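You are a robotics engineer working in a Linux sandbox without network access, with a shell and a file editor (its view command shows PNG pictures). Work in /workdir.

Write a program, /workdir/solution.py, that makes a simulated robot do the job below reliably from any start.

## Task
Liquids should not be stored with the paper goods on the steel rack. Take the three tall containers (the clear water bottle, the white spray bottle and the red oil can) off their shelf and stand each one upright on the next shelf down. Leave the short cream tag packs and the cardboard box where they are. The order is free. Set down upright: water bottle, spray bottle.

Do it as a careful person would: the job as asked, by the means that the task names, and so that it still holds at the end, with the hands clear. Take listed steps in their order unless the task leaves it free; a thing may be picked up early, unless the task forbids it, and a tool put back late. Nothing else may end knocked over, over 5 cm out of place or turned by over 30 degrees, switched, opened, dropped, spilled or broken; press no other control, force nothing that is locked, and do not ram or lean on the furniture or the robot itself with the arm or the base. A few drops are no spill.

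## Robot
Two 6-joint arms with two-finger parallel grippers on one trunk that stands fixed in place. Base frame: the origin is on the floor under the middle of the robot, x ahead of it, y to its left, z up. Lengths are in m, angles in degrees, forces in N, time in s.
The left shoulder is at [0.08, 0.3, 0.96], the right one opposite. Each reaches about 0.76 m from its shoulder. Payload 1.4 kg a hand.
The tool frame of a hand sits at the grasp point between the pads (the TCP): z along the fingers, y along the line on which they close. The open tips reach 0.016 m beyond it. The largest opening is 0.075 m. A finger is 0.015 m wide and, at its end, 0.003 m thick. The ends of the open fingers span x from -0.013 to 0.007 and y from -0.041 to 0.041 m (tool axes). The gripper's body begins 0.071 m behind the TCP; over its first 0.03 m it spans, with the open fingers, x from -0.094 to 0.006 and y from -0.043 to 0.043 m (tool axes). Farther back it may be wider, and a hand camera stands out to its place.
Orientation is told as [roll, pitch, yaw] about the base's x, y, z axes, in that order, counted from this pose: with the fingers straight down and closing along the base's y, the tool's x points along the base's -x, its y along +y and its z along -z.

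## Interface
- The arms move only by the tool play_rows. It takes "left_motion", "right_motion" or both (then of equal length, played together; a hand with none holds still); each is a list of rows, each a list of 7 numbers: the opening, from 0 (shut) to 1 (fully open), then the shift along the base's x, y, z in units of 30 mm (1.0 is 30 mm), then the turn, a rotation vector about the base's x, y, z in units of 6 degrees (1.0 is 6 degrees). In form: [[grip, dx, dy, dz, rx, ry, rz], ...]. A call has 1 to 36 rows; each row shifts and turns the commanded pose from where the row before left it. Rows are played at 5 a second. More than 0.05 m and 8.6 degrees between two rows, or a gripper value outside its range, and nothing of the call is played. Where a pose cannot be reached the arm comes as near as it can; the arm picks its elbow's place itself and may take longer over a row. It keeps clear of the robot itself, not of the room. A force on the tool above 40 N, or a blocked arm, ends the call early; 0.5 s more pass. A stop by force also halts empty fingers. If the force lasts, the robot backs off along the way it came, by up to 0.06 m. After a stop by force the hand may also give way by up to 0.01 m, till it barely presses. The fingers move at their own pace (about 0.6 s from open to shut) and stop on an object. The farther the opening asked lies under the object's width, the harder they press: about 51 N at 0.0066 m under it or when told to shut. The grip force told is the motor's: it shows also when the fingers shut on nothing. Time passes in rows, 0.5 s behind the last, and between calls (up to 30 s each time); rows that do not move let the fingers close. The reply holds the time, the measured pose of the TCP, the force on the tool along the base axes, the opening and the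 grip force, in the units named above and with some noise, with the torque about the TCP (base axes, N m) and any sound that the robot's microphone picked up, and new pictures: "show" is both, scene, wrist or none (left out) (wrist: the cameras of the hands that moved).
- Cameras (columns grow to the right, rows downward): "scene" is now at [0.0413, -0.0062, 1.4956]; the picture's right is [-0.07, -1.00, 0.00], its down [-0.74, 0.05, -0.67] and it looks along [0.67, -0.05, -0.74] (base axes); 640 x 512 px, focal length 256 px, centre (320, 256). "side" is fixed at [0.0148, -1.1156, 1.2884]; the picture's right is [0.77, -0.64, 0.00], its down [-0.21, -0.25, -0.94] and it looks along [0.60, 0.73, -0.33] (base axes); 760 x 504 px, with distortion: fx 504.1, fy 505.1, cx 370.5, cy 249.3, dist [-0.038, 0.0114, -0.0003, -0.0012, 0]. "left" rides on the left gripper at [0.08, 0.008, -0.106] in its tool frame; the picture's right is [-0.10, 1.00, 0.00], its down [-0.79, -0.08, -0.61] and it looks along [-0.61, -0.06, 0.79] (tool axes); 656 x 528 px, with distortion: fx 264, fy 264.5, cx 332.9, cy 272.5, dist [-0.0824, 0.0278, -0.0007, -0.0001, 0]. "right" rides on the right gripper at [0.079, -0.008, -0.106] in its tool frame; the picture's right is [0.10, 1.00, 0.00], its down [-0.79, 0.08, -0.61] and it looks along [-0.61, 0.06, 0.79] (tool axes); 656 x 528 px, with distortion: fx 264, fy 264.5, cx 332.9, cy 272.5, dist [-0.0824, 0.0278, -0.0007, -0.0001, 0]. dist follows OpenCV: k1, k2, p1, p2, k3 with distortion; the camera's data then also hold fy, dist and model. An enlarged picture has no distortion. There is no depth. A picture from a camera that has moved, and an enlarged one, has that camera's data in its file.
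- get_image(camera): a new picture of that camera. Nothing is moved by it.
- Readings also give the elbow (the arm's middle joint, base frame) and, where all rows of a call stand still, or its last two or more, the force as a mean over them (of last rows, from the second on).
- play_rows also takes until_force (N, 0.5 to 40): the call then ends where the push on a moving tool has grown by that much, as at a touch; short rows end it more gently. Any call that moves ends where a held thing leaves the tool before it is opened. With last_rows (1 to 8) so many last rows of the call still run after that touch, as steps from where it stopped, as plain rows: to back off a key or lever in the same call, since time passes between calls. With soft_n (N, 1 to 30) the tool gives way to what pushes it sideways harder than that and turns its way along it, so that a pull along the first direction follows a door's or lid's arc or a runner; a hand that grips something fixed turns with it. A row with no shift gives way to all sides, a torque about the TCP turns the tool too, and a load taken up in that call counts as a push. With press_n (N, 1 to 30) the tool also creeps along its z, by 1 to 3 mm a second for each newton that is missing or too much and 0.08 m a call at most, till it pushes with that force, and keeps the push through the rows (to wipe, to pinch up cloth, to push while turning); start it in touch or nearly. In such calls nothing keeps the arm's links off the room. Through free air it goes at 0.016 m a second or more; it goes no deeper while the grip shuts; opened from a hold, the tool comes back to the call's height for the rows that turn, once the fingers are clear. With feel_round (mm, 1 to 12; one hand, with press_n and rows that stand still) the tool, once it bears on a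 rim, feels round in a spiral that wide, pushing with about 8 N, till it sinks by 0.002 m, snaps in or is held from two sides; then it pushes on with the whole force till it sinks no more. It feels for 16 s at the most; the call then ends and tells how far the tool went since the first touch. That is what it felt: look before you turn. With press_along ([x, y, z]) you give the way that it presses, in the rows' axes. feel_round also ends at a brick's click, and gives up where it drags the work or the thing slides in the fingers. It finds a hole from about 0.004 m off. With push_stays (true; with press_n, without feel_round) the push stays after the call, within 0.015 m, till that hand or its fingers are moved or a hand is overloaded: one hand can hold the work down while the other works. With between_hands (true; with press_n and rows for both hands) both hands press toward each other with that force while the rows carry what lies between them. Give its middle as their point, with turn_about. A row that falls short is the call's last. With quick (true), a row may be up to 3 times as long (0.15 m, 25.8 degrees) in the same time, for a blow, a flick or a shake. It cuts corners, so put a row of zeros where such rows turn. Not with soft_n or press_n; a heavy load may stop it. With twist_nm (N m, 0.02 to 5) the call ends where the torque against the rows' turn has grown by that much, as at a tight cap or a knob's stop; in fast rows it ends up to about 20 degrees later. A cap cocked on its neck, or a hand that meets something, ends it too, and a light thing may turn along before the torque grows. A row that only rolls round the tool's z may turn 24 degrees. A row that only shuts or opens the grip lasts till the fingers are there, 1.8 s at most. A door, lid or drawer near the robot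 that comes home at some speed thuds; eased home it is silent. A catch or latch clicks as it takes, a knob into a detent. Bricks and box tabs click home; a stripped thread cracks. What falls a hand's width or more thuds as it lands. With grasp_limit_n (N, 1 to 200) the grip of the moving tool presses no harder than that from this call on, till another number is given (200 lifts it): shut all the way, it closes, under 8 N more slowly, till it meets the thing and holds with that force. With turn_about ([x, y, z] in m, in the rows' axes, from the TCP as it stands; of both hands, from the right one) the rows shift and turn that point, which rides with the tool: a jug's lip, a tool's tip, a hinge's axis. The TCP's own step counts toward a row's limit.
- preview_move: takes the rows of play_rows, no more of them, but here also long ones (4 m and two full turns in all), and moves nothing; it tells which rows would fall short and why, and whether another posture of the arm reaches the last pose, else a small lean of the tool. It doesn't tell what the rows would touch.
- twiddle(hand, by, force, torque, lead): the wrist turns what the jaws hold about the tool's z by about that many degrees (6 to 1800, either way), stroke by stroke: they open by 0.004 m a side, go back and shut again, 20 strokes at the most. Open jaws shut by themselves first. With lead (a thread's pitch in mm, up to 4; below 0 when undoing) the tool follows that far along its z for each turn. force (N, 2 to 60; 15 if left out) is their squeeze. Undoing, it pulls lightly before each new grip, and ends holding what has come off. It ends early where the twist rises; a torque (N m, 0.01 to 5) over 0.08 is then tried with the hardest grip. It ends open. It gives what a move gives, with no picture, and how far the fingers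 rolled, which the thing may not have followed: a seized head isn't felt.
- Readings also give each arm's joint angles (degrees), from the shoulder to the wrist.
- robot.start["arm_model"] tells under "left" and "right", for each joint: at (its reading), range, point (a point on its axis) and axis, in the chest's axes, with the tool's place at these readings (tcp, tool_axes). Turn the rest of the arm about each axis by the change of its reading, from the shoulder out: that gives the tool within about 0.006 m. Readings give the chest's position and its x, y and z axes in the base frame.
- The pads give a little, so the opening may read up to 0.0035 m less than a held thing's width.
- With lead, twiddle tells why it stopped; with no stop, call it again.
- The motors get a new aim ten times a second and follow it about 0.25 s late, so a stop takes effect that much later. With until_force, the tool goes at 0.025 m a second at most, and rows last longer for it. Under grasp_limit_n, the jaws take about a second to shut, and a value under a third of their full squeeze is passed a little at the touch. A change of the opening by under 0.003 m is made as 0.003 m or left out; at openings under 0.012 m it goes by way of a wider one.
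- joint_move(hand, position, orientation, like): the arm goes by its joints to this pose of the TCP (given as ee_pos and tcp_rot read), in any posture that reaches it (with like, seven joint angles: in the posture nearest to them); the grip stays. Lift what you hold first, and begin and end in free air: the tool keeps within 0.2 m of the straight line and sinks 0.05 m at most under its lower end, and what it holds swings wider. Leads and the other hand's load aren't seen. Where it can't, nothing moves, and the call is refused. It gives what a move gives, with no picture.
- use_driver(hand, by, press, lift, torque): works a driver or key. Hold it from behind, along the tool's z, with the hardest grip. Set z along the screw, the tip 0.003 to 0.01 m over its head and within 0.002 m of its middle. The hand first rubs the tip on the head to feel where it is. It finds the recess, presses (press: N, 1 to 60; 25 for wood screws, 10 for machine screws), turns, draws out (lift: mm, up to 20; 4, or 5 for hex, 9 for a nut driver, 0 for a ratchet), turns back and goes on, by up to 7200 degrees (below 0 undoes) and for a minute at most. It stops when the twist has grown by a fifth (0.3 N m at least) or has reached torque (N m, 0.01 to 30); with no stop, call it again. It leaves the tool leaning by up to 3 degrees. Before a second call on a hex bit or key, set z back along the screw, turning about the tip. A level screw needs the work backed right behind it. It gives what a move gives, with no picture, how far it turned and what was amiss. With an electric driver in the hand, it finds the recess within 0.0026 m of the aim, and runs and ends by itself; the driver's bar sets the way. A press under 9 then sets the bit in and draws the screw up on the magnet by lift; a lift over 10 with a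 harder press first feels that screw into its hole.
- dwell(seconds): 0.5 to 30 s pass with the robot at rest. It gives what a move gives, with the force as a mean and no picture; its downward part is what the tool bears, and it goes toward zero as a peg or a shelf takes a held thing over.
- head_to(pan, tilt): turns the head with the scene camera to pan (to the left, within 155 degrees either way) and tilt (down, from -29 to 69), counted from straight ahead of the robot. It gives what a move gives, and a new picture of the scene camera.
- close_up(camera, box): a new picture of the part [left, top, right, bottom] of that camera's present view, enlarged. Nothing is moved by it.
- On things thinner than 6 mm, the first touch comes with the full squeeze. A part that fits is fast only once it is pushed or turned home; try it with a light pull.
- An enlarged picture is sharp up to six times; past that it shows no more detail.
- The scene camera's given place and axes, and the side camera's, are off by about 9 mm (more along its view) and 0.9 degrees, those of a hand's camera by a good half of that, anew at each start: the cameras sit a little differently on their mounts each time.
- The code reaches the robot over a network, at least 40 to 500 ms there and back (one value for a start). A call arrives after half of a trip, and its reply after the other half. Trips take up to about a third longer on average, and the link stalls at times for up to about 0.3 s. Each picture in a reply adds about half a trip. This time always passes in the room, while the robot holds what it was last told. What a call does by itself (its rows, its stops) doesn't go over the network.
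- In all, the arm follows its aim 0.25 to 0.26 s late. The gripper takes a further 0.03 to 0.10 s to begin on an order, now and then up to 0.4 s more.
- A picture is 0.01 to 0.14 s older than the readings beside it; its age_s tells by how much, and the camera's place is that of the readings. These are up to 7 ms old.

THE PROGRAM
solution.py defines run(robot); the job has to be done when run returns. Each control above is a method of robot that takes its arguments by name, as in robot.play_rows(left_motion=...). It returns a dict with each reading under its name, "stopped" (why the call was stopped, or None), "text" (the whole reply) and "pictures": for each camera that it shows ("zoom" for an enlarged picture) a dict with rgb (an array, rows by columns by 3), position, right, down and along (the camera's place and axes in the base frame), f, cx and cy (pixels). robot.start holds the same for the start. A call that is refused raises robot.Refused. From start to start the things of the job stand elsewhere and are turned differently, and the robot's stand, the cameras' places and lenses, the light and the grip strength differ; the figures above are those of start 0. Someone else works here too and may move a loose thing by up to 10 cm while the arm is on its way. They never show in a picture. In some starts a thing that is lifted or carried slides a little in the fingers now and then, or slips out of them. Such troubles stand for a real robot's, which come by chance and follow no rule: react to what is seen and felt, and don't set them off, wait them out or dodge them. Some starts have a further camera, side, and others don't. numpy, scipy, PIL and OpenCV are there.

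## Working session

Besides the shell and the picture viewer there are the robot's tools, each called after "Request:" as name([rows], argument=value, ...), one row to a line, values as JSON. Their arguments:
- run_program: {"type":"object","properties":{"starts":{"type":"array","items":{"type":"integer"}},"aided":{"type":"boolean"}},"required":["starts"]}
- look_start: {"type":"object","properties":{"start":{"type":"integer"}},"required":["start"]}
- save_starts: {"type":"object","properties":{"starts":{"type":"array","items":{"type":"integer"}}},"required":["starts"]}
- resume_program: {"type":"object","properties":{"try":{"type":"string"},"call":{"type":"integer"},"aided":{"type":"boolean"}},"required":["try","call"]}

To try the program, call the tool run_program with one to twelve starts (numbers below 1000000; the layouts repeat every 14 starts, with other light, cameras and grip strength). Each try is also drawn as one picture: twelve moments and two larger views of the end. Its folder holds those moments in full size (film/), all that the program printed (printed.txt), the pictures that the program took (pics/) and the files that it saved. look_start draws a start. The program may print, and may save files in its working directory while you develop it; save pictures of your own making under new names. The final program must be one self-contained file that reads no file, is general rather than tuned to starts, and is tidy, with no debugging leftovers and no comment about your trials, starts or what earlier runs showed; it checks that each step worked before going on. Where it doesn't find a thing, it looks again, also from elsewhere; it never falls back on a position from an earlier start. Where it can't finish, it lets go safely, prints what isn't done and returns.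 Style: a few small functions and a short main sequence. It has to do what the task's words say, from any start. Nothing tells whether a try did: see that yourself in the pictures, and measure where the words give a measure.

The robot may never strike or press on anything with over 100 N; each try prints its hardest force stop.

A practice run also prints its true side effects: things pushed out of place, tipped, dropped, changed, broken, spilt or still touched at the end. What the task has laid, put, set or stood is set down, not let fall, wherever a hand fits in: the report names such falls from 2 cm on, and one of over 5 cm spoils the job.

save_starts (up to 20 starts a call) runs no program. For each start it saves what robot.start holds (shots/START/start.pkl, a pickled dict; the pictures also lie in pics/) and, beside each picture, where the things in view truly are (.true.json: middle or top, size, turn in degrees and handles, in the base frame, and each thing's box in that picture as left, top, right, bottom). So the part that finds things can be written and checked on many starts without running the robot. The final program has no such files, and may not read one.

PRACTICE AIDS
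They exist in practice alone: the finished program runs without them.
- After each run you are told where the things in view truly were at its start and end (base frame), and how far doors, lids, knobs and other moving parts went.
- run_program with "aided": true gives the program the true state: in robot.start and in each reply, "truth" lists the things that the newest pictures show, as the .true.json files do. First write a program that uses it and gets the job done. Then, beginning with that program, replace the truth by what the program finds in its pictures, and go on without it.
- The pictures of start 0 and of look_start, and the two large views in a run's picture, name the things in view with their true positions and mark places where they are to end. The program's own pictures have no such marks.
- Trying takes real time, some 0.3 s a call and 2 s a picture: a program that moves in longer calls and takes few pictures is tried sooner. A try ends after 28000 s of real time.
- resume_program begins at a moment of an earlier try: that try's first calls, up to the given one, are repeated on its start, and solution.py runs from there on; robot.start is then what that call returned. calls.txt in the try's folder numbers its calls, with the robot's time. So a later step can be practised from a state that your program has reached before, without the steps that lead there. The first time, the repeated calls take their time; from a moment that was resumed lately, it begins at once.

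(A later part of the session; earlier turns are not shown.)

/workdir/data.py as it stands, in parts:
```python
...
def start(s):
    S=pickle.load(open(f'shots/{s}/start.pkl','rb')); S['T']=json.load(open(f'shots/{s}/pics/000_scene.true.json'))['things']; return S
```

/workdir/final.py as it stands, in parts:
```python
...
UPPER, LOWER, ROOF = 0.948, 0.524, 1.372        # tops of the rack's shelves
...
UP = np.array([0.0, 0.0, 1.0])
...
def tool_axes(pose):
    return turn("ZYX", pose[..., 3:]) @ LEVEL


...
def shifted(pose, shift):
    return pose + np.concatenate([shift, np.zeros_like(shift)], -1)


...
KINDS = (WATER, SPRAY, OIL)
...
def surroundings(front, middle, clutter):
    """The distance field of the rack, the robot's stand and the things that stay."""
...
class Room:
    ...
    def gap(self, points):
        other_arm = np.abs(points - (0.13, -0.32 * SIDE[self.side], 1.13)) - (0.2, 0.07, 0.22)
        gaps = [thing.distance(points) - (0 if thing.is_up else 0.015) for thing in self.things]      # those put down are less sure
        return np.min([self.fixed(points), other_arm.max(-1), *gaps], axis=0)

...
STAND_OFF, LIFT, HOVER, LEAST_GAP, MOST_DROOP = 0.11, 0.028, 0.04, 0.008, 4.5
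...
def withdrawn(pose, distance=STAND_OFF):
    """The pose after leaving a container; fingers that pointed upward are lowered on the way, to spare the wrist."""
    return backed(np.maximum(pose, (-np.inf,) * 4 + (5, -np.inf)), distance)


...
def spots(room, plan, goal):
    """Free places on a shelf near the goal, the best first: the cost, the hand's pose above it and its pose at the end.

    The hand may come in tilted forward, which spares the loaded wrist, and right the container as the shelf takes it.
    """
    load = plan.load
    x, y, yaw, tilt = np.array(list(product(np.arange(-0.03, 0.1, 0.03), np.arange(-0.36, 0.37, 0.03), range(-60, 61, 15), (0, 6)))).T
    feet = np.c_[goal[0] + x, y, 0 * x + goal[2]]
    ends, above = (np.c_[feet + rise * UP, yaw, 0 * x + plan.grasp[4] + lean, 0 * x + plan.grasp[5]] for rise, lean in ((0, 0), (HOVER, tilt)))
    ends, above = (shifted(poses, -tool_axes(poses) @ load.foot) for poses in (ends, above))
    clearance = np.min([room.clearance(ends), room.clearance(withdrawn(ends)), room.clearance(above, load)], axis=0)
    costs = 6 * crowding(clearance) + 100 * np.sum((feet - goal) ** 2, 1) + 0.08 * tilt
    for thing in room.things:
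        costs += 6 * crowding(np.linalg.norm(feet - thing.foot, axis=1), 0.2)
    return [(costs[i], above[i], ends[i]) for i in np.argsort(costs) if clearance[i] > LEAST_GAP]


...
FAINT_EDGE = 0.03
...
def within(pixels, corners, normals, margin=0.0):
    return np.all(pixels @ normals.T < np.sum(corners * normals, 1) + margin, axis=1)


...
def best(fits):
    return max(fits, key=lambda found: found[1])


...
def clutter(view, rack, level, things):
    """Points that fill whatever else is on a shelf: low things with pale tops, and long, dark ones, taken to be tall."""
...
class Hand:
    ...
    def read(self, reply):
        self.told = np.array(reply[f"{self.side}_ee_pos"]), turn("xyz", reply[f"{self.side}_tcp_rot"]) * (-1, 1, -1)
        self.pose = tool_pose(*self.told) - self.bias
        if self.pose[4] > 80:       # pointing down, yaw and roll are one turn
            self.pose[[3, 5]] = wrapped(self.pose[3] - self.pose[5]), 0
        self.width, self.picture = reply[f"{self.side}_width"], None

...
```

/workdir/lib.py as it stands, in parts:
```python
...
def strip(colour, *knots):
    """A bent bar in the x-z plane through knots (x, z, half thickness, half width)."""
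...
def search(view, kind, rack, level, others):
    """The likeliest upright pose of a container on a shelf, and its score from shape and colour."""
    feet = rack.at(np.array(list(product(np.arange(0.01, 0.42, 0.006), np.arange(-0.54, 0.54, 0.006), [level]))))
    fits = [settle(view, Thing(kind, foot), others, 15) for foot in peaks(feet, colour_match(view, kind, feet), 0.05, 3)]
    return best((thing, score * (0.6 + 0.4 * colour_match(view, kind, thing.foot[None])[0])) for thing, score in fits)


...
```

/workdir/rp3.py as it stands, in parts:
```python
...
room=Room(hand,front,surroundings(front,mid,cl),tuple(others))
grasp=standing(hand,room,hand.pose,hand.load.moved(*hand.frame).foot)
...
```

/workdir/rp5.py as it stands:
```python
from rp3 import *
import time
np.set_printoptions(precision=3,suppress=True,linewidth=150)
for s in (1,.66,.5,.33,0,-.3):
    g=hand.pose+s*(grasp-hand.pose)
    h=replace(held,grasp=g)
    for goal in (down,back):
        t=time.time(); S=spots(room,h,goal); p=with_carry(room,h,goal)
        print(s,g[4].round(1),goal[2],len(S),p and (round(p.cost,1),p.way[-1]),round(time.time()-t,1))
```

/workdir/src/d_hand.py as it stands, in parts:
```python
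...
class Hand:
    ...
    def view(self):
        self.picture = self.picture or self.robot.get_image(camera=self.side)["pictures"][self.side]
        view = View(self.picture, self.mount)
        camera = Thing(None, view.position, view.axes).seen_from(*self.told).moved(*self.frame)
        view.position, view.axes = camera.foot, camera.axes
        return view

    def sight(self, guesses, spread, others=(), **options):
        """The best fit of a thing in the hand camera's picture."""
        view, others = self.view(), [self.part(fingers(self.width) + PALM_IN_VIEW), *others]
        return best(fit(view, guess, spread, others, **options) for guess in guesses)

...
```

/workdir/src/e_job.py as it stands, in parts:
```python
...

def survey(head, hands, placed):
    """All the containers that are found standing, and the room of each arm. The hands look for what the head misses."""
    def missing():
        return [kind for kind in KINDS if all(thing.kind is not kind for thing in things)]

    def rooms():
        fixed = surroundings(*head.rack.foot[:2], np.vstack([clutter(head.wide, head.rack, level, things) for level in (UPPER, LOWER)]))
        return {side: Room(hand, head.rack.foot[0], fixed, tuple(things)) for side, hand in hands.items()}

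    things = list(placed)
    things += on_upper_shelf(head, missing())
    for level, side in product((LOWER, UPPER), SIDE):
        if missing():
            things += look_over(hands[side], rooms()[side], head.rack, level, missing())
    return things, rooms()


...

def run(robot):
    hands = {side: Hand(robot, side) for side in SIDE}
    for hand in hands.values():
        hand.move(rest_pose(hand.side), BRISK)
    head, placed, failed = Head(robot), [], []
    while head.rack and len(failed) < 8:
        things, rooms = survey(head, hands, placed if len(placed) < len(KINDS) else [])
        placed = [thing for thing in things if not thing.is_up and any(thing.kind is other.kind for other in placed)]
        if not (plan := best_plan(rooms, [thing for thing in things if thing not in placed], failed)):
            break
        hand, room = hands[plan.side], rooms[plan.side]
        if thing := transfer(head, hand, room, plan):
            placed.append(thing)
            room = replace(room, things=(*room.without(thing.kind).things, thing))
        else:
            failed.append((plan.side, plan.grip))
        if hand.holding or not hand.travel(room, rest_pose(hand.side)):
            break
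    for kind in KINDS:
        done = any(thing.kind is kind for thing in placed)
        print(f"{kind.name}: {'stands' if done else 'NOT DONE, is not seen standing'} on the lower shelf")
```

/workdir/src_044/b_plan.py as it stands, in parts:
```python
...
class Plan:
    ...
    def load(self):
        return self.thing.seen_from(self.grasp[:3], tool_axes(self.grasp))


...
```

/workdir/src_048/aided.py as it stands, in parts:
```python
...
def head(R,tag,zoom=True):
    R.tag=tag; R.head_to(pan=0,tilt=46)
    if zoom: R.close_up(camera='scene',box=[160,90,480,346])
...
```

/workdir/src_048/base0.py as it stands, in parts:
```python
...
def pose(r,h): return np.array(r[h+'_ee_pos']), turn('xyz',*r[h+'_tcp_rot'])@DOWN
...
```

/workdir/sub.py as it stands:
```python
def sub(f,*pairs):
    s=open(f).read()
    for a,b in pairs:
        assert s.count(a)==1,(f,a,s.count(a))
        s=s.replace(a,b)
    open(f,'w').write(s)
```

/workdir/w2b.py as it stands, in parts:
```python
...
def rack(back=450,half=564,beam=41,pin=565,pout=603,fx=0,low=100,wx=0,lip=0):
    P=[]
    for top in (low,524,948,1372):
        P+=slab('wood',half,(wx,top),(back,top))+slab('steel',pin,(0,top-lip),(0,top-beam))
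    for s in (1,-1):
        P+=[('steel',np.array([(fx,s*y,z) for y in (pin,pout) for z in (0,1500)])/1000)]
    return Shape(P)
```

```bash
cd /workdir && cat mk.sh; wc -l final.py; awk 'length>130{print FILENAME": "FNR": "length}' final.py; python3 -m pyflakes final.py 2>&1 | head; python3 - <<'E'
import ast,re,collections
s=open('final.py').read(); t=ast.parse(s)
names=collections.Counter(re.findall(r'[A-Za-z_]\w*',s))
defs=[n.name for n in ast.walk(t) if isinstance(n,(ast.FunctionDef,ast.ClassDef))]
tops=[x.id for n in t.body if isinstance(n,ast.Assign) for tg in n.targets for x in ast.walk(tg) if isinstance(x,ast.Name)]
imps=[a.asname or a.name for n in t.body if isinstance(n,(ast.Import,ast.ImportFrom)) for a in n.names]
print('once:',[d for d in defs+tops+imps if names[d]<2])
for f in ast.walk(t):
    if isinstance(f,ast.FunctionDef):
        used={n.id for n in ast.walk(f) if isinstance(n,ast.Name) and isinstance(n.ctx,ast.Load)}
        st={n.id for n in ast.walk(f) if isinstance(n,ast.Name) and isinstance(n.ctx,ast.Store)}|{a.arg for a in f.args.args}
        un=[a for a in st-used if a not in('_','self')]
        if un: print(f.name,un)
print(sorted([(f.end_lineno-f.lineno+1,f.name) for f in ast.walk(t) if isinstance(f,ast.FunctionDef)])[-12:], len(defs))
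E
grep -n "#" final.py | grep -v "# ----" | cut -c1-170
```

```text
cat src/a_geom.py src/b_plan.py src/c_look.py src/c_find.py src/d_hand.py src/e_job.py > final.py
cat final.py src/truth.py > lib.py
cat final.py src/spy.py > solution.py
1174 final.py
final.py: 356: 132
final.py: 469: 134
final.py: 471: 143
final.py: 521: 135
final.py: 522: 138
final.py: 624: 132
final.py: 665: 131
final.py: 972: 136
python3.13: No module named pyflakes
once: ['run', '__call__']
[(15, 'stand_up'), (15, 'survey'), (16, 'grasps'), (19, 'likeliest'), (20, 'move'), (20, 'refine'), (21, '__init__'), (21, 'outline'), (21, 'run'), (23, 'transfer'), (23, 'with_carry'), (32, 'route')] 131
18:UPPER, LOWER, ROOF = 0.948, 0.524, 1.372        # tops of the rack's shelves
149:    point: tuple        # (x, z) of the grasp point on the container
150:    widths: tuple       # least and greatest opening that means it is held there
151:    facing: float       # heading of the fingers against the container's x axis ...
152:    leeway: float       # ... and how far it may differ
157:    slack: float = 0.004    # how far the fingers may be off in height
158:    flat: bool = False      # whether shutting them turns the container square to them
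183:        self.tipping = np.degrees(np.arctan2(dense[dense[:, 2] < 0.002, 1].max(), balance))     # the lean at which it falls
303:                  (self.elbow, self.across, 80), (self.shoulder, self.across, 80))     # stiffness in N m a radian
356:        gaps = [thing.distance(points) - (0 if thing.is_up else 0.015) for thing in self.things]      # those put down are less sure
770:    tops += [cells[ndimage.binary_dilation(blob, iterations=8)] + 0.125 * UP        # flaps overhang a box's base
780:SLOW, EASY, BRISK, FASTEST = 0.011, 0.02, 0.032, 0.046     # metres a row; a degree counts as 5.5 mm
781:ASTRAY = 0.07                                               # a hand this far from its aim hasn't got there
782:SEEN = 0.4                                                  # the least score of a fit that is believed
829:        if self.pose[4] > 80:       # pointing down, yaw and roll are one turn
907:        if self.load:       # a loaded arm droops so far that it counts as blocked wherever a call ends
985:PRESS = 0.006       # how far a container is aimed below the shelf that is to bear it
986:LAG = 0.012         # how far the joints' friction keeps a rising hand below its aim
987:MOST_SLIDE = 0.012  # how far a container may slide in the fingers and still go its planned way
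988:MOST_SWING = 6      # and how far it may swing in them
```

```bash
cd /workdir && awk 'length>124{print FNR": "length": "$0}' final.py
```

```text
294: 129:         balls += [(self.wrist + rise * self.top + ahead * self.link, 0.03) for rise in (0.04, 0.062) for ahead in (0.012, -0.02)]
356: 132:         gaps = [thing.distance(points) - (0 if thing.is_up else 0.015) for thing in self.things]      # those put down are less sure
469: 134:     x, y, yaw, tilt = np.array(list(product(np.arange(-0.03, 0.1, 0.03), np.arange(-0.36, 0.37, 0.03), range(-60, 61, 15), (0, 6)))).T
471: 143:     ends, above = (np.c_[feet + rise * UP, yaw, 0 * x + plan.grasp[4] + lean, 0 * x + plan.grasp[5]] for rise, lean in ((0, 0), (HOVER, tilt)))
521: 135:     guesses += [[(x, y * sign, start[2], yaw * sign, max(start[4], 20), 0), (x, y * sign, (start[2] + goal[2]) / 2, yaw * sign, 45, 0),
522: 138:                  (x, y * sign, goal[2], yaw * sign, max(goal[4], 20), 0)] for x, y, yaw in product((0.36, 0.42), (0.2, 0.05), (-20, -50))]
585: 128:         yield colour, depths.mean(), points[ring], pixels[ring], sides[:, ::-1] * (1, -1) / (np.hypot(*sides.T)[:, None] + 1e-9)
608: 128:         seen &= ~(within(pixels + 0.7 * normals, corners, sides) & ((colours == colour) | (depths > depth)) & (owners != index))
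624: 132:     nudges = [0.001 * axis for axis in thing.axes.T] + [np.cross(np.radians(0.001) * axis, points - pivot) for axis in thing.axes.T]
665: 131:         ridges = (across >= ndimage.maximum_filter1d(across, 5, axis=1)) * np.maximum(across, 0) / (tensor[..., 2] + FAINT_EDGE**2)
745: 126:     """A level plane in the rack in 5 mm cells: their places, their colours less the wood's, and which of them are in view."""
772: 129:     points = np.vstack([np.zeros((0, 3))] + [top - drop * UP for top in tops for drop in np.arange(0, top[0, 2] - level, 0.007)])
972: 136:         fixed = surroundings(*head.rack.foot[:2], np.vstack([clutter(head.wide, head.rack, level, things) for level in (UPPER, LOWER)]))
1027: 126:         seen, score = best([(seen, score), hand.sight([seen], (0.008, 0.008, 0.015, 7, 7, 4), pivot=hand.pose[:3], count=10)])
```

```bash
cd /workdir && export OMP_NUM_THREADS=1 && cp -r src src_049 && python3 - <<'E'
from sub import sub
sub('src/b_plan.py',
("""        balls += [(self.wrist + rise * self.top + ahead * self.link, 0.03) for rise in (0.04, 0.062) for ahead in (0.012, -0.02)]
""","""        balls += [(self.wrist + rise * self.top + ahead * self.link, 0.03)
                  for rise, ahead in product((0.04, 0.062), (0.012, -0.02))]
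"""),
("""        other_arm = np.abs(points""","""        \"\"\"The distance from each point to the nearest obstacle; containers that have been put down get a wider berth.\"\"\"
        other_arm = np.abs(points"""),
("""for thing in self.things]      # those put down are less sure""","""for thing in self.things]"""),
("""    load = plan.load
    x, y, yaw, tilt = np.array(list(product(np.arange(-0.03, 0.1, 0.03), np.arange(-0.36, 0.37, 0.03), range(-60, 61, 15), (0, 6)))).T
    feet = np.c_[goal[0] + x, y, 0 * x + goal[2]]
    ends, above = (np.c_[feet + rise * UP, yaw, 0 * x + plan.grasp[4] + lean, 0 * x + plan.grasp[5]] for rise, lean in ((0, 0), (HOVER, tilt)))
    ends, above = (shifted(poses, -tool_axes(poses) @ load.foot) for poses in (ends, above))
    clearance = np.min([room.clearance(ends), room.clearance(withdrawn(ends)), room.clearance(above, load)], axis=0)
""","""    choices = np.array(list(product(goal[0] + np.arange(-0.03, 0.1, 0.03), np.arange(-0.36, 0.37, 0.03), goal[2:],
                                    range(-60, 61, 15), plan.grasp[4:5], plan.grasp[5:], (0, 6))))
    feet, ends, tilt = choices[:, :3], choices[:, :6], choices[:, 6]
    above = ends + np.r_[HOVER * UP, 0, 0, 0] + np.outer(tilt, (0, 0, 0, 0, 1, 0))
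    ends, above = (shifted(poses, -tool_axes(poses) @ plan.load.foot) for poses in (ends, above))
    clearance = np.min([room.clearance(ends), room.clearance(withdrawn(ends)), room.clearance(above, plan.load)], axis=0)
"""),
("""    guesses += [[(x, y * sign, start[2], yaw * sign, max(start[4], 20), 0), (x, y * sign, (start[2] + goal[2]) / 2, yaw * sign, 45, 0),
                 (x, y * sign, goal[2], yaw * sign, max(goal[4], 20), 0)] for x, y, yaw in product((0.36, 0.42), (0.2, 0.05), (-20, -50))]
""","""    stages = (start[2], max(start[4], 20)), ((start[2] + goal[2]) / 2, 45), (goal[2], max(goal[4], 20))
    guesses += [[(x, y * sign, z, yaw * sign, pitch, 0) for z, pitch in stages]
                for x, y, yaw in product((0.36, 0.42), (0.2, 0.05), (-20, -50))]
"""))
sub('src/c_look.py',
("""        yield colour, depths.mean(), points[ring], pixels[ring], sides[:, ::-1] * (1, -1) / (np.hypot(*sides.T)[:, None] + 1e-9)
""","""        normals = sides[:, ::-1] * (1, -1) / (np.hypot(*sides.T)[:, None] + 1e-9)
        yield colour, depths.mean(), points[ring], pixels[ring], normals
"""),
("""        seen &= ~(within(pixels + 0.7 * normals, corners, sides) & ((colours == colour) | (depths > depth)) & (owners != index))
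""","""        covered = within(pixels + 0.7 * normals, corners, sides) & (owners != index)
        seen &= ~(covered & ((colours == colour) | (depths > depth)))
"""),
("""    nudges = [0.001 * axis for axis in thing.axes.T] + [np.cross(np.radians(0.001) * axis, points - pivot) for axis in thing.axes.T]
""","""    nudges = [0.001 * axis for axis in thing.axes.T]
    nudges += [np.cross(np.radians(0.001) * axis, points - pivot) for axis in thing.axes.T]
"""),
("""        ridges = (across >= ndimage.maximum_filter1d(across, 5, axis=1)) * np.maximum(across, 0) / (tensor[..., 2] + FAINT_EDGE**2)
""","""        crests = across >= ndimage.maximum_filter1d(across, 5, axis=1)
        ridges = crests * np.maximum(across, 0) / (tensor[..., 2] + FAINT_EDGE**2)
"""))
sub('src/c_find.py',
("""their places, their colours less the wood's, and which of them are in view.""","""their places, their colours less the wood's, and which are in view."""),
("""    points = np.vstack([np.zeros((0, 3))] + [top - drop * UP for top in tops for drop in np.arange(0, top[0, 2] - level, 0.007)])
""","""    layers = [top - drop * UP for top in tops for drop in np.arange(0, top[0, 2] - level, 0.007)]
    points = np.vstack([np.zeros((0, 3)), *layers])
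"""))
sub('src/d_hand.py' if 'def survey' in open('src/d_hand.py').read() else 'src/e_job.py',
("""        fixed = surroundings(*head.rack.foot[:2], np.vstack([clutter(head.wide, head.rack, level, things) for level in (UPPER, LOWER)]))
""","""        staying = np.vstack([clutter(head.wide, head.rack, level, things) for level in (UPPER, LOWER)])
        fixed = surroundings(*head.rack.foot[:2], staying)
"""))
sub('src/e_job.py',
("""        seen, score = best([(seen, score), hand.sight([seen], (0.008, 0.008, 0.015, 7, 7, 4), pivot=hand.pose[:3], count=10)])
""","""        swung = hand.sight([seen], (0.008, 0.008, 0.015, 7, 7, 4), pivot=hand.pose[:3], count=10)
        seen, score = best([(seen, score), swung])
"""),
("""def run(robot):
""","""# ---------------------------------------------------------------- the job

def report(placed, hands):
    for kind in KINDS:
        done = any(thing.kind is kind for thing in placed)
        print(f"{kind.name}: {'stands' if done else 'NOT DONE, is not seen standing'} on the lower shelf")
    for hand in hands:
        if hand.holding:
            print(f"The {hand.side} hand keeps hold of the {hand.load.kind.name}: it found no safe place to let it go.")


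def run(robot):
"""),
("""            break
    for kind in KINDS:
        done = any(thing.kind is kind for thing in placed)
        print(f"{kind.name}: {'stands' if done else 'NOT DONE, is not seen standing'} on the lower shelf")
""","""            break
    report(placed, hands.values())
"""))
E
sh mk.sh; awk 'length>124{print FNR": "length": "$0}' final.py; python3 rp5.py 048_start243 98 | tail -4; tail -32 final.py
```

```text
0 16.1 0.524 9 (np.float64(7.0), array([ 0.58 ,  0.202,  0.696, 15.   , 16.096,  1.447])) 2.3
0 16.1 0.948 80 (np.float64(1.2), array([  0.538,   0.121,   1.12 , -15.   ,  16.096,   1.447])) 2.1
-0.3 13.3 0.524 18 (np.float64(4.1), array([ 0.576,  0.224,  0.695, 30.   , 13.33 ,  1.785])) 2.6
-0.3 13.3 0.948 130 (np.float64(1.0), array([  0.531,   0.099,   1.119, -30.   ,  13.33 ,   1.785])) 2.2


# ---------------------------------------------------------------- the job

def report(placed, hands):
    for kind in KINDS:
        done = any(thing.kind is kind for thing in placed)
        print(f"{kind.name}: {'stands' if done else 'NOT DONE, is not seen standing'} on the lower shelf")
    for hand in hands:
        if hand.holding:
            print(f"The {hand.side} hand keeps hold of the {hand.load.kind.name}: it found no safe place to let it go.")


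def run(robot):
    hands = {side: Hand(robot, side) for side in SIDE}
    for hand in hands.values():
        hand.move(rest_pose(hand.side), BRISK)
    head, placed, failed = Head(robot), [], []
    while head.rack and len(failed) < 8:
        things, rooms = survey(head, hands, placed if len(placed) < len(KINDS) else [])
        placed = [thing for thing in things if not thing.is_up and any(thing.kind is other.kind for other in placed)]
        if not (plan := best_plan(rooms, [thing for thing in things if thing not in placed], failed)):
            break
        hand, room = hands[plan.side], rooms[plan.side]
        if thing := transfer(head, hand, room, plan):
            placed.append(thing)
            room = replace(room, things=(*room.without(thing.kind).things, thing))
        else:
            failed.append((plan.side, plan.grip))
        if hand.holding or not hand.travel(room, rest_pose(hand.side)):
            break
    report(placed, hands.values())
```

```bash
cd /workdir && grep -c "TRAVEL failed" runs/04[0-9]_*/dev.txt | grep -v ":0"; echo moved; grep -c "HAS MOVED" runs/04[0-9]_*/dev.txt | grep -v ":0" | tr '\n' ' '; echo; echo notdone; grep -l "NOT DONE" runs/04[0-9]_*/printed.txt; echo closein; grep -c "close_in False" runs/04[4-9]_*/dev.txt | grep -v ":0"| tr '\n' ' '; ls -d runs/04[4-9]_* | wc -l; cat t10.py
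```

```text
moved
runs/048_start244/dev.txt:1 
notdone
runs/040_start204/printed.txt
runs/043_start204/printed.txt
runs/044_start222/printed.txt
runs/048_start243/printed.txt
closein
runs/049_start251/dev.txt:1 55
# offline planner over random layouts: t10.py FIRST LAST
from t2 import *
def layout(seed):
    rng=np.random.default_rng(1000+seed); mid=rng.choice((-.1,-.15,-.15,-.2))
    while True:
        things=[Thing(k,np.array([rng.uniform(*x),mid+rng.uniform(*y),UPPER])).turned(rng.uniform(-180,180)) for k,x,y in
            ((WATER,(.53,.72),(.23,.43)),(SPRAY,(.56,.715),(.08,.28)),(OIL,(.55,.70),(-.05,.125)))]
        if min(np.linalg.norm(a.foot-b.foot) for i,a in enumerate(things) for b in things[:i])<.11: continue
        if min(a.distance(b.at(b.kind.points)).min() for a in things for b in things if a is not b)<.03: continue
        x,dy=(.58,rng.uniform(-.075,.08)) if rng.random()<.65 else (rng.uniform(.58,.70),0)
        T=[t for t in json.load(open('shots/0/pics/000_scene.true.json'))['things'] if 'tag' in t['name']]
        for t in T:
            t['centre']=np.array(t['centre'])+((x-.626,dy+mid+.15,0) if t['centre'][0]<.78 else (0,mid+.15,0))
        bx=[(t['centre'],t['size'],t['yaw']) for t in T]+[((.677,mid-.382,1.008),(.33,.25,.12),-90),((.59,mid-.3,.563),(.284,.036,.078),-90),((.77,mid-.3,.55),(.35,.22,.06),-90)]
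        cl=np.vstack([np.stack(np.meshgrid(*[np.linspace(-a/2,a/2,int(a/.005)+2) for a in s]),-1).reshape(-1,3)@turn('z',y).T+c for c,s,y in bx])
        if min(t.distance(cl).min() for t in things)>.015: return .495,mid,things,cl,{s:biases(rng) for s in SIDE}
if __name__=='__main__':
  for seed in (range(int(sys.argv[1]),int(sys.argv[2])) if len(sys.argv)==3 else map(int,sys.argv[1].split(','))):
    front,mid,things,cl,B=layout(seed); show=[]; t0=time.time()
    r=job(front,mid,things,cl,B,show)
    print('%3d'%seed,'p%2.0f %2.0f'%(B['left'][4],B['right'][4]),' | '.join('%-29s'%x for x in show),r,flush=True)
```

```bash
cd /workdir && python3 - <<'E'
import glob,re,numpy as np
for f in sorted(glob.glob('runs/0[2-4]*/dev.txt')):
    for l in open(f):
        m=re.search(r'MOVED (\w+ \w+) (\[.*?\]) (\[.*?\])',l)
        if m and np.linalg.norm(np.subtract(eval(m[2]),eval(m[3])))>.025: print(f[5:-8],l.strip()[:130])
        if 'NEW' in l: print(f[5:-8],l.strip()[:130])
E
grep -B8 -A3 "HAS MOVED" runs/048_start244/dev.txt | cut -c1-150; grep -il "someone\|moved by" runs/*/printed.txt runs/*/calls.txt | head
```

```text
025_start113 !! 43 MOVED oil can [0.635, -0.146, 0.617] [0.654, -0.169, 0.617] -54.0 -54.0 tilt 0
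026_start138 !! 58 NEW extra large tag pack [0.622, -0.213, 0.966]
  zoom water bottle 0.10 [0.567 0.116] -1 T [-127 -61  -0] y0 t0
  look 15 0.5 water bottle 0.18 [ 0.542 -0.707] 3 T [-152 -884 -424] y0 t0
  look 20 0.5 water bottle 0.10 [ 0.59  -0.514] -3 T [-104 -691 -424] y0 t0
  look 25 0.9 water bottle 0.41 [0.726 0.145] -4 T [ 32 -32   0] y0 t0
PLAN spray bottle left (0, 0.188) [  0.559   0.116   1.136 -32.925  -6.      0.   ] cost 3.1 end [ 0.606  0.005 15.     0.   ] 8.3s
  still 28 spray bottle in view 1.00 sc 0.63 [  0  -0   0]
  still 29 oil can      in view 1.00 sc 0.73 [ -0   0  -0]
  still 30 water bottle in view 0.26 sc 0.10 [ -4  15  -0]
  !! HAS MOVED water bottle
  => None
  zoom spray bottle 0.62 [0.559 0.116] 147 T [ -5   5   0] y-1 t0
  zoom oil can      0.73 [ 0.63  -0.055] -17 T [  1   5  -0] y0 t0
```

```bash
cd /workdir && cp final.py solution.py && md5sum solution.py && grep -n "truth\|open(\|pickle\|import " solution.py
```

```text
280ef485f0b597383009cfe9bf5fe98f  solution.py
9:from dataclasses import dataclass, field, replace
10:from itertools import product
12:import cv2
13:import numpy as np
14:from scipy import ndimage
15:from scipy.spatial import ConvexHull
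16:from scipy.spatial.transform import Rotation
```

Request:
run_program(starts=[1000,1001,1002,1003,1004,1005,1006,1007,1008,1009,1010,1011])

```text
start 1000: the program ran to its end; ended at 257 s after 134 calls; force stops 0; side effects: none; picture: runs/050_start1000/film.png
truly, at the start (base frame, m): water bottle middle [0.694, 0.177, 1.054], turned 109.0 degrees; fourth rack shelf top [0.715, -0.15, 0.524], turned -90.0 degrees; spray bottle middle [0.567, 0.109, 1.083], turned 148.0 degrees; oil can middle [0.605, -0.053, 1.041], turned -17.0 degrees; small tag pack middle [0.58, 0.345, 0.966], turned -3.0 degrees; small tag pack middle [0.58, 0.43, 0.966], turned -4.0 degrees; extra large tag pack middle [0.58, -0.165, 0.966], turned 3.0 degrees
truly, at the end (base frame, m): water bottle middle [0.622, 0.301, 0.63], turned 149.0 degrees; fourth rack shelf top [0.715, -0.15, 0.524], turned -90.0 degrees; spray bottle middle [0.705, 0.009, 0.659], turned -175.0 degrees; oil can middle [0.646, -0.197, 0.617], turned -52.0 degrees; small tag pack middle [0.58, 0.345, 0.966], turned -3.0 degrees; small tag pack middle [0.58, 0.43, 0.966], turned -4.0 degrees; extra large tag pack middle [0.58, -0.165, 0.966], turned 3.0 degrees; packing carton middle [0.677, -0.532, 1.008], turned -90.0 degrees; lid middle [0.622, 0.301, 0.734], turned 149.0 degrees
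truly, parts that move: spray bottle trigger turns from 0 (shut) to 20 (open) degrees: -0 at the start, -0 to -0 on the way, -0 at the end
water bottle: stands on the lower shelf
spray bottle: stands on the lower shelf
oil can: stands on the lower shelf

start 1001: the program ran to its end; ended at 296 s after 125 calls; force stops 0; side effects: none; picture: runs/050_start1001/film.png
truly, at the start (base frame, m): water bottle middle [0.527, 0.14, 1.054], turned -137.0 degrees; fourth rack shelf top [0.715, -0.15, 0.524], turned -90.0 degrees; spray bottle middle [0.642, 0.13, 1.083], turned 173.0 degrees; oil can middle [0.593, -0.049, 1.041], turned 3.0 degrees; small tag pack middle [0.58, 0.329, 0.966], turned -3.0 degrees; small tag pack middle [0.58, 0.414, 0.966], turned -4.0 degrees; extra large tag pack middle [0.58, -0.181, 0.966], turned 3.0 degrees; lid middle [0.527, 0.14, 1.158], turned -137.0 degrees
truly, at the end (base frame, m): water bottle middle [0.599, 0.275, 0.63], turned -92.0 degrees; fourth rack shelf top [0.715, -0.15, 0.524], turned -90.0 degrees; spray bottle middle [0.607, -0.018, 0.659], turned -164.0 degrees; oil can middle [0.647, -0.183, 0.617], turned -61.0 degrees; small tag pack middle [0.58, 0.329, 0.966], turned -3.0 degrees; small tag pack middle [0.58, 0.414, 0.966], turned -4.0 degrees; extra large tag pack middle [0.58, -0.181, 0.966], turned 3.0 degrees; lid middle [0.599, 0.275, 0.734], turned -92.0 degrees; packing carton middle [0.677, -0.532, 1.008], turned -90.0 degrees
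truly, parts that move: spray bottle trigger turns from 0 (shut) to 20 (open) degrees: -0 at the start, -0 to -0 on the way, -0 at the end
water bottle: stands on the lower shelf
spray bottle: stands on the lower shelf
oil can: stands on the lower shelf

start 1002: the program ran to its end; ended at 251 s after 125 calls; force stops 0; side effects: none; picture: runs/050_start1002/film.png
truly, at the start (base frame, m): water bottle middle [0.563, 0.094, 1.054], turned -144.0 degrees; fourth rack shelf top [0.715, -0.2, 0.524], turned -90.0 degrees; spray bottle middle [0.677, -0.036, 1.083], turned -64.0 degrees; oil can middle [0.579, -0.179, 1.041], turned 7.0 degrees; extra large tag pack middle [0.58, -0.328, 0.966], turned 3.0 degrees; small tag pack middle [0.58, 0.267, 0.966], turned -4.0 degrees; small tag pack middle [0.58, 0.182, 0.966], turned -3.0 degrees; lid middle [0.563, 0.094, 1.158], turned -144.0 degrees
truly, at the end (base frame, m): water bottle middle [0.626, 0.292, 0.63], turned -100.0 degrees; fourth rack shelf top [0.715, -0.2, 0.524], turned -90.0 degrees; spray bottle middle [0.612, 0.129, 0.659], turned -79.0 degrees; oil can middle [0.587, -0.121, 0.617], turned 61.0 degrees; extra large tag pack middle [0.58, -0.328, 0.966], turned 3.0 degrees; small tag pack middle [0.58, 0.267, 0.966], turned -4.0 degrees; small tag pack middle [0.58, 0.182, 0.966], turned -3.0 degrees; lid middle [0.626, 0.292, 0.734], turned -100.0 degrees; spray bottle trigger middle [0.605, 0.165, 0.749], turned to -0.0 degrees (shut 0.0, open 20.0); masking tape middle [0.576, 0.292, 1.384], turned -76.0 degrees
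truly, parts that move: spray bottle trigger turns from 0 (shut) to 20 (open) degrees: -0 at the start, -0 to -0 on the way, -0 at the end
water bottle: stands on the lower shelf
spray bottle: stands on the lower shelf
oil can: stands on the lower shelf

start 1003: the program ran to its end; ended at 385 s after 183 calls; force stops 0; side effects: none; picture: runs/050_start1003/film.png
truly, at the start (base frame, m): water bottle middle [0.544, 0.154, 1.054], turned -172.0 degrees; fourth rack shelf top [0.715, -0.2, 0.524], turned -90.0 degrees; spray bottle middle [0.647, 0.029, 1.083], turned 33.0 degrees; oil can middle [0.631, -0.161, 1.041], turned -178.0 degrees; small tag pack middle [0.58, 0.341, 0.966], turned -4.0 degrees; extra large tag pack middle [0.58, -0.254, 0.966], turned 3.0 degrees; small tag pack middle [0.58, 0.256, 0.966], turned -3.0 degrees; lid middle [0.544, 0.154, 1.158], turned -172.0 degrees
truly, at the end (base frame, m): water bottle middle [0.624, 0.068, 0.63], turned -168.0 degrees; fourth rack shelf top [0.715, -0.2, 0.524], turned -90.0 degrees; spray bottle middle [0.607, 0.173, 0.659], turned 28.0 degrees; oil can middle [0.623, -0.158, 0.617], turned -136.0 degrees; small tag pack middle [0.58, 0.341, 0.966], turned -4.0 degrees; small tag pack middle [0.58, 0.256, 0.966], turned -3.0 degrees; extra large tag pack middle [0.58, -0.254, 0.966], turned 3.0 degrees; spray bottle trigger middle [0.574, 0.155, 0.749], turned to -0.0 degrees (shut 0.0, open 20.0); masking tape middle [0.576, 0.292, 1.384], turned -76.0 degrees
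truly, parts that move: spray bottle trigger turns from 0 (shut) to 20 (open) degrees: -0 at the start, -0 to -0 on the way, -0 at the end; cardboard box left flap turns from -90 (shut) to 60 (open) degrees: 7 at the start, 7 to 7 on the way, 7 at the end
water bottle: stands on the lower shelf
spray bottle: stands on the lower shelf
oil can: stands on the lower shelf

start 1004: the program ran to its end; ended at 256 s after 125 calls; force stops 0; side effects: none; picture: runs/050_start1004/film.png
truly, at the start (base frame, m): water bottle middle [0.686, 0.326, 1.054], turned 38.0 degrees; fourth rack shelf top [0.715, -0.1, 0.524], turned -90.0 degrees; spray bottle middle [0.622, 0.148, 1.083], turned 3.0 degrees; oil can middle [0.576, 0.021, 1.041], turned 171.0 degrees; small tag pack middle [0.58, 0.391, 0.966], turned -3.0 degrees; small tag pack middle [0.58, 0.476, 0.966], turned -4.0 degrees; extra large tag pack middle [0.58, -0.119, 0.966], turned 3.0 degrees; spray bottle trigger middle [0.585, 0.146, 1.173], turned to -0.0 degrees (shut 0.0, open 20.0); packing carton middle [0.677, -0.482, 1.008], turned -90.0 degrees; hand brush middle [0.59, -0.4, 0.563], turned -90.0 degrees
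truly, at the end (base frame, m): water bottle middle [0.591, 0.28, 0.63], turned 61.0 degrees; fourth rack shelf top [0.715, -0.1, 0.524], turned -90.0 degrees; spray bottle middle [0.644, 0.12, 0.659], turned 36.0 degrees; oil can middle [0.619, -0.194, 0.617], turned 137.0 degrees; small tag pack middle [0.58, 0.391, 0.966], turned -3.0 degrees; small tag pack middle [0.58, 0.476, 0.966], turned -4.0 degrees; extra large tag pack middle [0.58, -0.119, 0.966], turned 3.0 degrees; packing carton middle [0.677, -0.482, 1.008], turned -90.0 degrees; lid middle [0.591, 0.28, 0.734], turned 61.0 degrees
truly, parts that move: spray bottle trigger turns from 0 (shut) to 20 (open) degrees: -0 at the start, -0 to -0 on the way, -0 at the end; cardboard box left flap turns from -90 (shut) to 60 (open) degrees: 7 at the start, 7 to 7 on the way, 7 at the end
water bottle: stands on the lower shelf
spray bottle: stands on the lower shelf
oil can: stands on the lower shelf

start 1005: the program ran to its end; ended at 262 s after 126 calls; force stops 0; side effects: none; picture: runs/050_start1005/film.png
truly, at the start (base frame, m): water bottle middle [0.707, 0.054, 1.054], turned -80.0 degrees; fourth rack shelf top [0.715, -0.2, 0.524], turned -90.0 degrees; spray bottle middle [0.64, -0.118, 1.083], turned -16.0 degrees; oil can middle [0.625, -0.253, 1.041], turned 13.0 degrees; small tag pack middle [0.58, 0.228, 0.966], turned -4.0 degrees; extra large tag pack middle [0.58, -0.367, 0.966], turned 3.0 degrees; small tag pack middle [0.58, 0.143, 0.966], turned -3.0 degrees
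truly, at the end (base frame, m): water bottle middle [0.623, 0.295, 0.63], turned -35.0 degrees; fourth rack shelf top [0.715, -0.2, 0.524], turned -90.0 degrees; spray bottle middle [0.603, 0.058, 0.659], turned 0.0 degrees; oil can middle [0.714, -0.183, 0.617], turned 56.0 degrees; extra large tag pack middle [0.58, -0.367, 0.966], turned 3.0 degrees; small tag pack middle [0.58, 0.228, 0.966], turned -4.0 degrees; small tag pack middle [0.58, 0.143, 0.966], turned -3.0 degrees; lid middle [0.623, 0.295, 0.734], turned -35.0 degrees; packing carton middle [0.677, -0.582, 1.008], turned -90.0 degrees; masking tape middle [0.576, 0.292, 1.384], turned -76.0 degrees
truly, parts that move: spray bottle trigger turns from 0 (shut) to 20 (open) degrees: -0 at the start, -0 to -0 on the way, -0 at the end; cardboard box left flap turns from -90 (shut) to 60 (open) degrees: 7 at the start, 7 to 7 on the way, 7 at the end
water bottle: stands on the lower shelf
spray bottle: stands on the lower shelf
oil can: stands on the lower shelf

start 1006: the program ran to its end; ended at 269 s after 128 calls; force stops 0; side effects: none; picture: runs/050_start1006/film.png
truly, at the start (base frame, m): water bottle middle [0.548, 0.212, 1.054], turned 163.0 degrees; fourth rack shelf top [0.715, -0.1, 0.524], turned -90.0 degrees; spray bottle middle [0.577, 0.041, 1.083], turned 10.0 degrees; oil can middle [0.603, -0.083, 1.041], turned -158.0 degrees; small tag pack middle [0.624, 0.315, 0.966], turned -3.0 degrees; small tag pack middle [0.624, 0.4, 0.966], turned -4.0 degrees; extra large tag pack middle [0.624, -0.195, 0.966], turned 3.0 degrees; lid middle [0.548, 0.212, 1.158], turned 163.0 degrees; packing carton middle [0.677, -0.482, 1.008], turned -90.0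 degrees; hand brush middle [0.59, -0.4, 0.563], turned -90.0 degrees
truly, at the end (base frame, m): water bottle middle [0.631, 0.276, 0.63], turned 133.0 degrees; fourth rack shelf top [0.715, -0.1, 0.524], turned -90.0 degrees; spray bottle middle [0.607, 0.041, 0.659], turned 0.0 degrees; oil can middle [0.649, -0.173, 0.617], turned 167.0 degrees; small tag pack middle [0.624, 0.315, 0.966], turned -3.0 degrees; extra large tag pack middle [0.624, -0.195, 0.966], turned 3.0 degrees; small tag pack middle [0.624, 0.4, 0.966], turned -4.0 degrees; packing carton middle [0.677, -0.482, 1.008], turned -90.0 degrees
truly, parts that move: spray bottle trigger turns from 0 (shut) to 20 (open) degrees: -0 at the start, -0 to -0 on the way, -0 at the end; cardboard box left flap turns from -90 (shut) to 60 (open) degrees: 7 at the start, 7 to 7 on the way, 7 at the end
water bottle: stands on the lower shelf
spray bottle: stands on the lower shelf
oil can: stands on the lower shelf

start 1007: the program ran to its end; ended at 270 s after 149 calls; force stops 0; side effects: none; picture: runs/050_start1007/film.png
truly, at the start (base frame, m): water bottle middle [0.694, 0.124, 1.054], turned 90.0 degrees; fourth rack shelf top [0.715, -0.15, 0.524], turned -90.0 degrees; spray bottle middle [0.595, 0.061, 1.083], turned 77.0 degrees; oil can middle [0.712, -0.122, 1.041], turned -154.0 degrees; small tag pack middle [0.63, 0.265, 0.966], turned -3.0 degrees; small tag pack middle [0.63, 0.35, 0.966], turned -4.0 degrees; extra large tag pack middle [0.63, -0.245, 0.966], turned 3.0 degrees
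truly, at the end (base frame, m): water bottle middle [0.654, 0.288, 0.63], turned 102.0 degrees; fourth rack shelf top [0.715, -0.15, 0.524], turned -90.0 degrees; spray bottle middle [0.639, 0.074, 0.659], turned 39.0 degrees; oil can middle [0.646, -0.131, 0.617], turned -134.0 degrees; small tag pack middle [0.63, 0.35, 0.966], turned -4.0 degrees; small tag pack middle [0.63, 0.265, 0.966], turned -3.0 degrees; extra large tag pack middle [0.63, -0.245, 0.966], turned 3.0 degrees; packing carton middle [0.677, -0.532, 1.008], turned -90.0 degrees; lid middle [0.654, 0.288, 0.734], turned 102.0 degrees
truly, parts that move: spray bottle trigger turns from 0 (shut) to 20 (open) degrees: -0 at the start, -0 to -0 on the way, -0 at the end; cardboard box left flap turns from -90 (shut) to 60 (open) degrees: 7 at the start, 7 to 7 on the way, 7 at the end
water bottle: stands on the lower shelf
spray bottle: stands on the lower shelf
oil can: stands on the lower shelf

start 1008: the program ran to its end; ended at 274 s after 128 calls; force stops 0; side effects: none; picture: runs/050_start1008/film.png
truly, at the start (base frame, m): water bottle middle [0.72, 0.18, 1.054], turned 107.0 degrees; fourth rack shelf top [0.715, -0.15, 0.524], turned -90.0 degrees; spray bottle middle [0.652, 0.025, 1.083], turned 9.0 degrees; oil can middle [0.626, -0.12, 1.041], turned 0.0 degrees; small tag pack middle [0.626, 0.265, 0.966], turned -3.0 degrees; small tag pack middle [0.626, 0.35, 0.966], turned -4.0 degrees; extra large tag pack middle [0.626, -0.245, 0.966], turned 3.0 degrees
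truly, at the end (base frame, m): water bottle middle [0.615, 0.271, 0.63], turned 145.0 degrees; fourth rack shelf top [0.715, -0.15, 0.524], turned -90.0 degrees; spray bottle middle [0.659, 0.091, 0.659], turned 31.0 degrees; oil can middle [0.592, -0.092, 0.617], turned 57.0 degrees; extra large tag pack middle [0.626, -0.245, 0.966], turned 3.0 degrees; small tag pack middle [0.626, 0.35, 0.966], turned -4.0 degrees; small tag pack middle [0.626, 0.265, 0.966], turned -3.0 degrees; packing carton middle [0.677, -0.532, 1.008], turned -90.0 degrees; lid middle [0.615, 0.271, 0.734], turned 145.0 degrees; masking tape middle [0.576, 0.342, 1.384], turned -76.0 degrees
truly, parts that move: spray bottle trigger turns from 0 (shut) to 20 (open) degrees: -0 at the start, -0 to -0 on the way, -0 at the end
water bottle: stands on the lower shelf
spray bottle: stands on the lower shelf
oil can: stands on the lower shelf

start 1009: the program ran to its end; ended at 230 s after 125 calls; force stops 0; side effects: none; picture: runs/050_start1009/film.png
truly, at the start (base frame, m): water bottle middle [0.567, 0.147, 1.054], turned 124.0 degrees; fourth rack shelf top [0.715, -0.15, 0.524], turned -90.0 degrees; spray bottle middle [0.709, 0.107, 1.083], turned 29.0 degrees; oil can middle [0.592, -0.082, 1.041], turned -77.0 degrees; small tag pack middle [0.697, 0.265, 0.966], turned -3.0 degrees; extra large tag pack middle [0.697, -0.245, 0.966], turned 3.0 degrees; small tag pack middle [0.697, 0.35, 0.966], turned -4.0 degrees; lid middle [0.567, 0.147, 1.158], turned 124.0 degrees
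truly, at the end (base frame, m): water bottle middle [0.598, 0.292, 0.63], turned 152.0 degrees; fourth rack shelf top [0.715, -0.15, 0.524], turned -90.0 degrees; spray bottle middle [0.61, -0.007, 0.659], turned 27.0 degrees; oil can middle [0.623, -0.164, 0.617], turned -85.0 degrees; small tag pack middle [0.697, 0.35, 0.966], turned -4.0 degrees; small tag pack middle [0.697, 0.265, 0.966], turned -3.0 degrees; lid middle [0.598, 0.292, 0.734], turned 152.0 degrees; extra large tag pack middle [0.697, -0.245, 0.966], turned 3.0 degrees; packing carton middle [0.677, -0.532, 1.008], turned -90.0 degrees
truly, parts that move: spray bottle trigger turns from 0 (shut) to 20 (open) degrees: -0 at the start, -0 to -0 on the way, -0 at the end
water bottle: stands on the lower shelf
spray bottle: stands on the lower shelf
oil can: stands on the lower shelf

start 1010: the program ran to its end; ended at 235 s after 125 calls; force stops 0; side effects: none; picture: runs/050_start1010/film.png
truly, at the start (base frame, m): water bottle middle [0.632, 0.206, 1.054], turned -140.0 degrees; fourth rack shelf top [0.715, -0.15, 0.524], turned -90.0 degrees; spray bottle middle [0.589, 0.057, 1.083], turned -128.0 degrees; oil can middle [0.657, -0.07, 1.041], turned -178.0 degrees; small tag pack middle [0.58, 0.317, 0.966], turned -3.0 degrees; small tag pack middle [0.58, 0.402, 0.966], turned -4.0 degrees; extra large tag pack middle [0.58, -0.193, 0.966], turned 3.0 degrees; lid middle [0.632, 0.206, 1.158], turned -140.0 degrees
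truly, at the end (base frame, m): water bottle middle [0.598, 0.315, 0.63], turned -92.0 degrees; fourth rack shelf top [0.715, -0.15, 0.524], turned -90.0 degrees; spray bottle middle [0.604, 0.0, 0.659], turned -73.0 degrees; oil can middle [0.691, -0.194, 0.617], turned -148.0 degrees; small tag pack middle [0.58, 0.317, 0.966], turned -3.0 degrees; small tag pack middle [0.58, 0.402, 0.966], turned -4.0 degrees; extra large tag pack middle [0.58, -0.193, 0.966], turned 3.0 degrees; lid middle [0.598, 0.315, 0.734], turned -92.0 degrees; packing carton middle [0.677, -0.532, 1.008], turned -90.0 degrees
truly, parts that move: spray bottle trigger turns from 0 (shut) to 20 (open) degrees: -0 at the start, -0 to -0 on the way, -0 at the end
water bottle: stands on the lower shelf
spray bottle: stands on the lower shelf
oil can: stands on the lower shelf

start 1011: the program ran to its end; ended at 241 s after 122 calls; force stops 0; side effects: none; picture: runs/050_start1011/film.png
truly, at the start (base frame, m): water bottle middle [0.593, 0.158, 1.054], turned 135.0 degrees; fourth rack shelf top [0.715, -0.1, 0.524], turned -90.0 degrees; spray bottle middle [0.7, 0.035, 1.083], turned -104.0 degrees; oil can middle [0.633, -0.131, 1.041], turned -11.0 degrees; small tag pack middle [0.58, 0.333, 0.966], turned -4.0 degrees; small tag pack middle [0.58, 0.248, 0.966], turned -3.0 degrees; extra large tag pack middle [0.58, -0.262, 0.966], turned 3.0 degrees; lid middle [0.593, 0.158, 1.158], turned 135.0 degrees; packing carton middle [0.677, -0.482, 1.008], turned -90.0 degrees; hand brush middle [0.59, -0.4, 0.563], turned -90.0 degrees
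truly, at the end (base frame, m): water bottle middle [0.593, 0.266, 0.63], turned 166.0 degrees; fourth rack shelf top [0.715, -0.1, 0.524], turned -90.0 degrees; spray bottle middle [0.685, 0.037, 0.659], turned -89.0 degrees; oil can middle [0.664, -0.125, 0.617], turned -6.0 degrees; extra large tag pack middle [0.58, -0.262, 0.966], turned 3.0 degrees; small tag pack middle [0.58, 0.333, 0.966], turned -4.0 degrees; small tag pack middle [0.58, 0.248, 0.966], turned -3.0 degrees; packing carton middle [0.677, -0.482, 1.008], turned -90.0 degrees; lid middle [0.593, 0.266, 0.734], turned 166.0 degrees
truly, parts that move: spray bottle trigger turns from 0 (shut) to 20 (open) degrees: -0 at the start, -0 to -0 on the way, -0 at the end; cardboard box left flap turns from -90 (shut) to 60 (open) degrees: 7 at the start, 7 to 7 on the way, 7 at the end
water bottle: stands on the lower shelf
spray bottle: stands on the lower shelf
oil can: stands on the lower shelf
```

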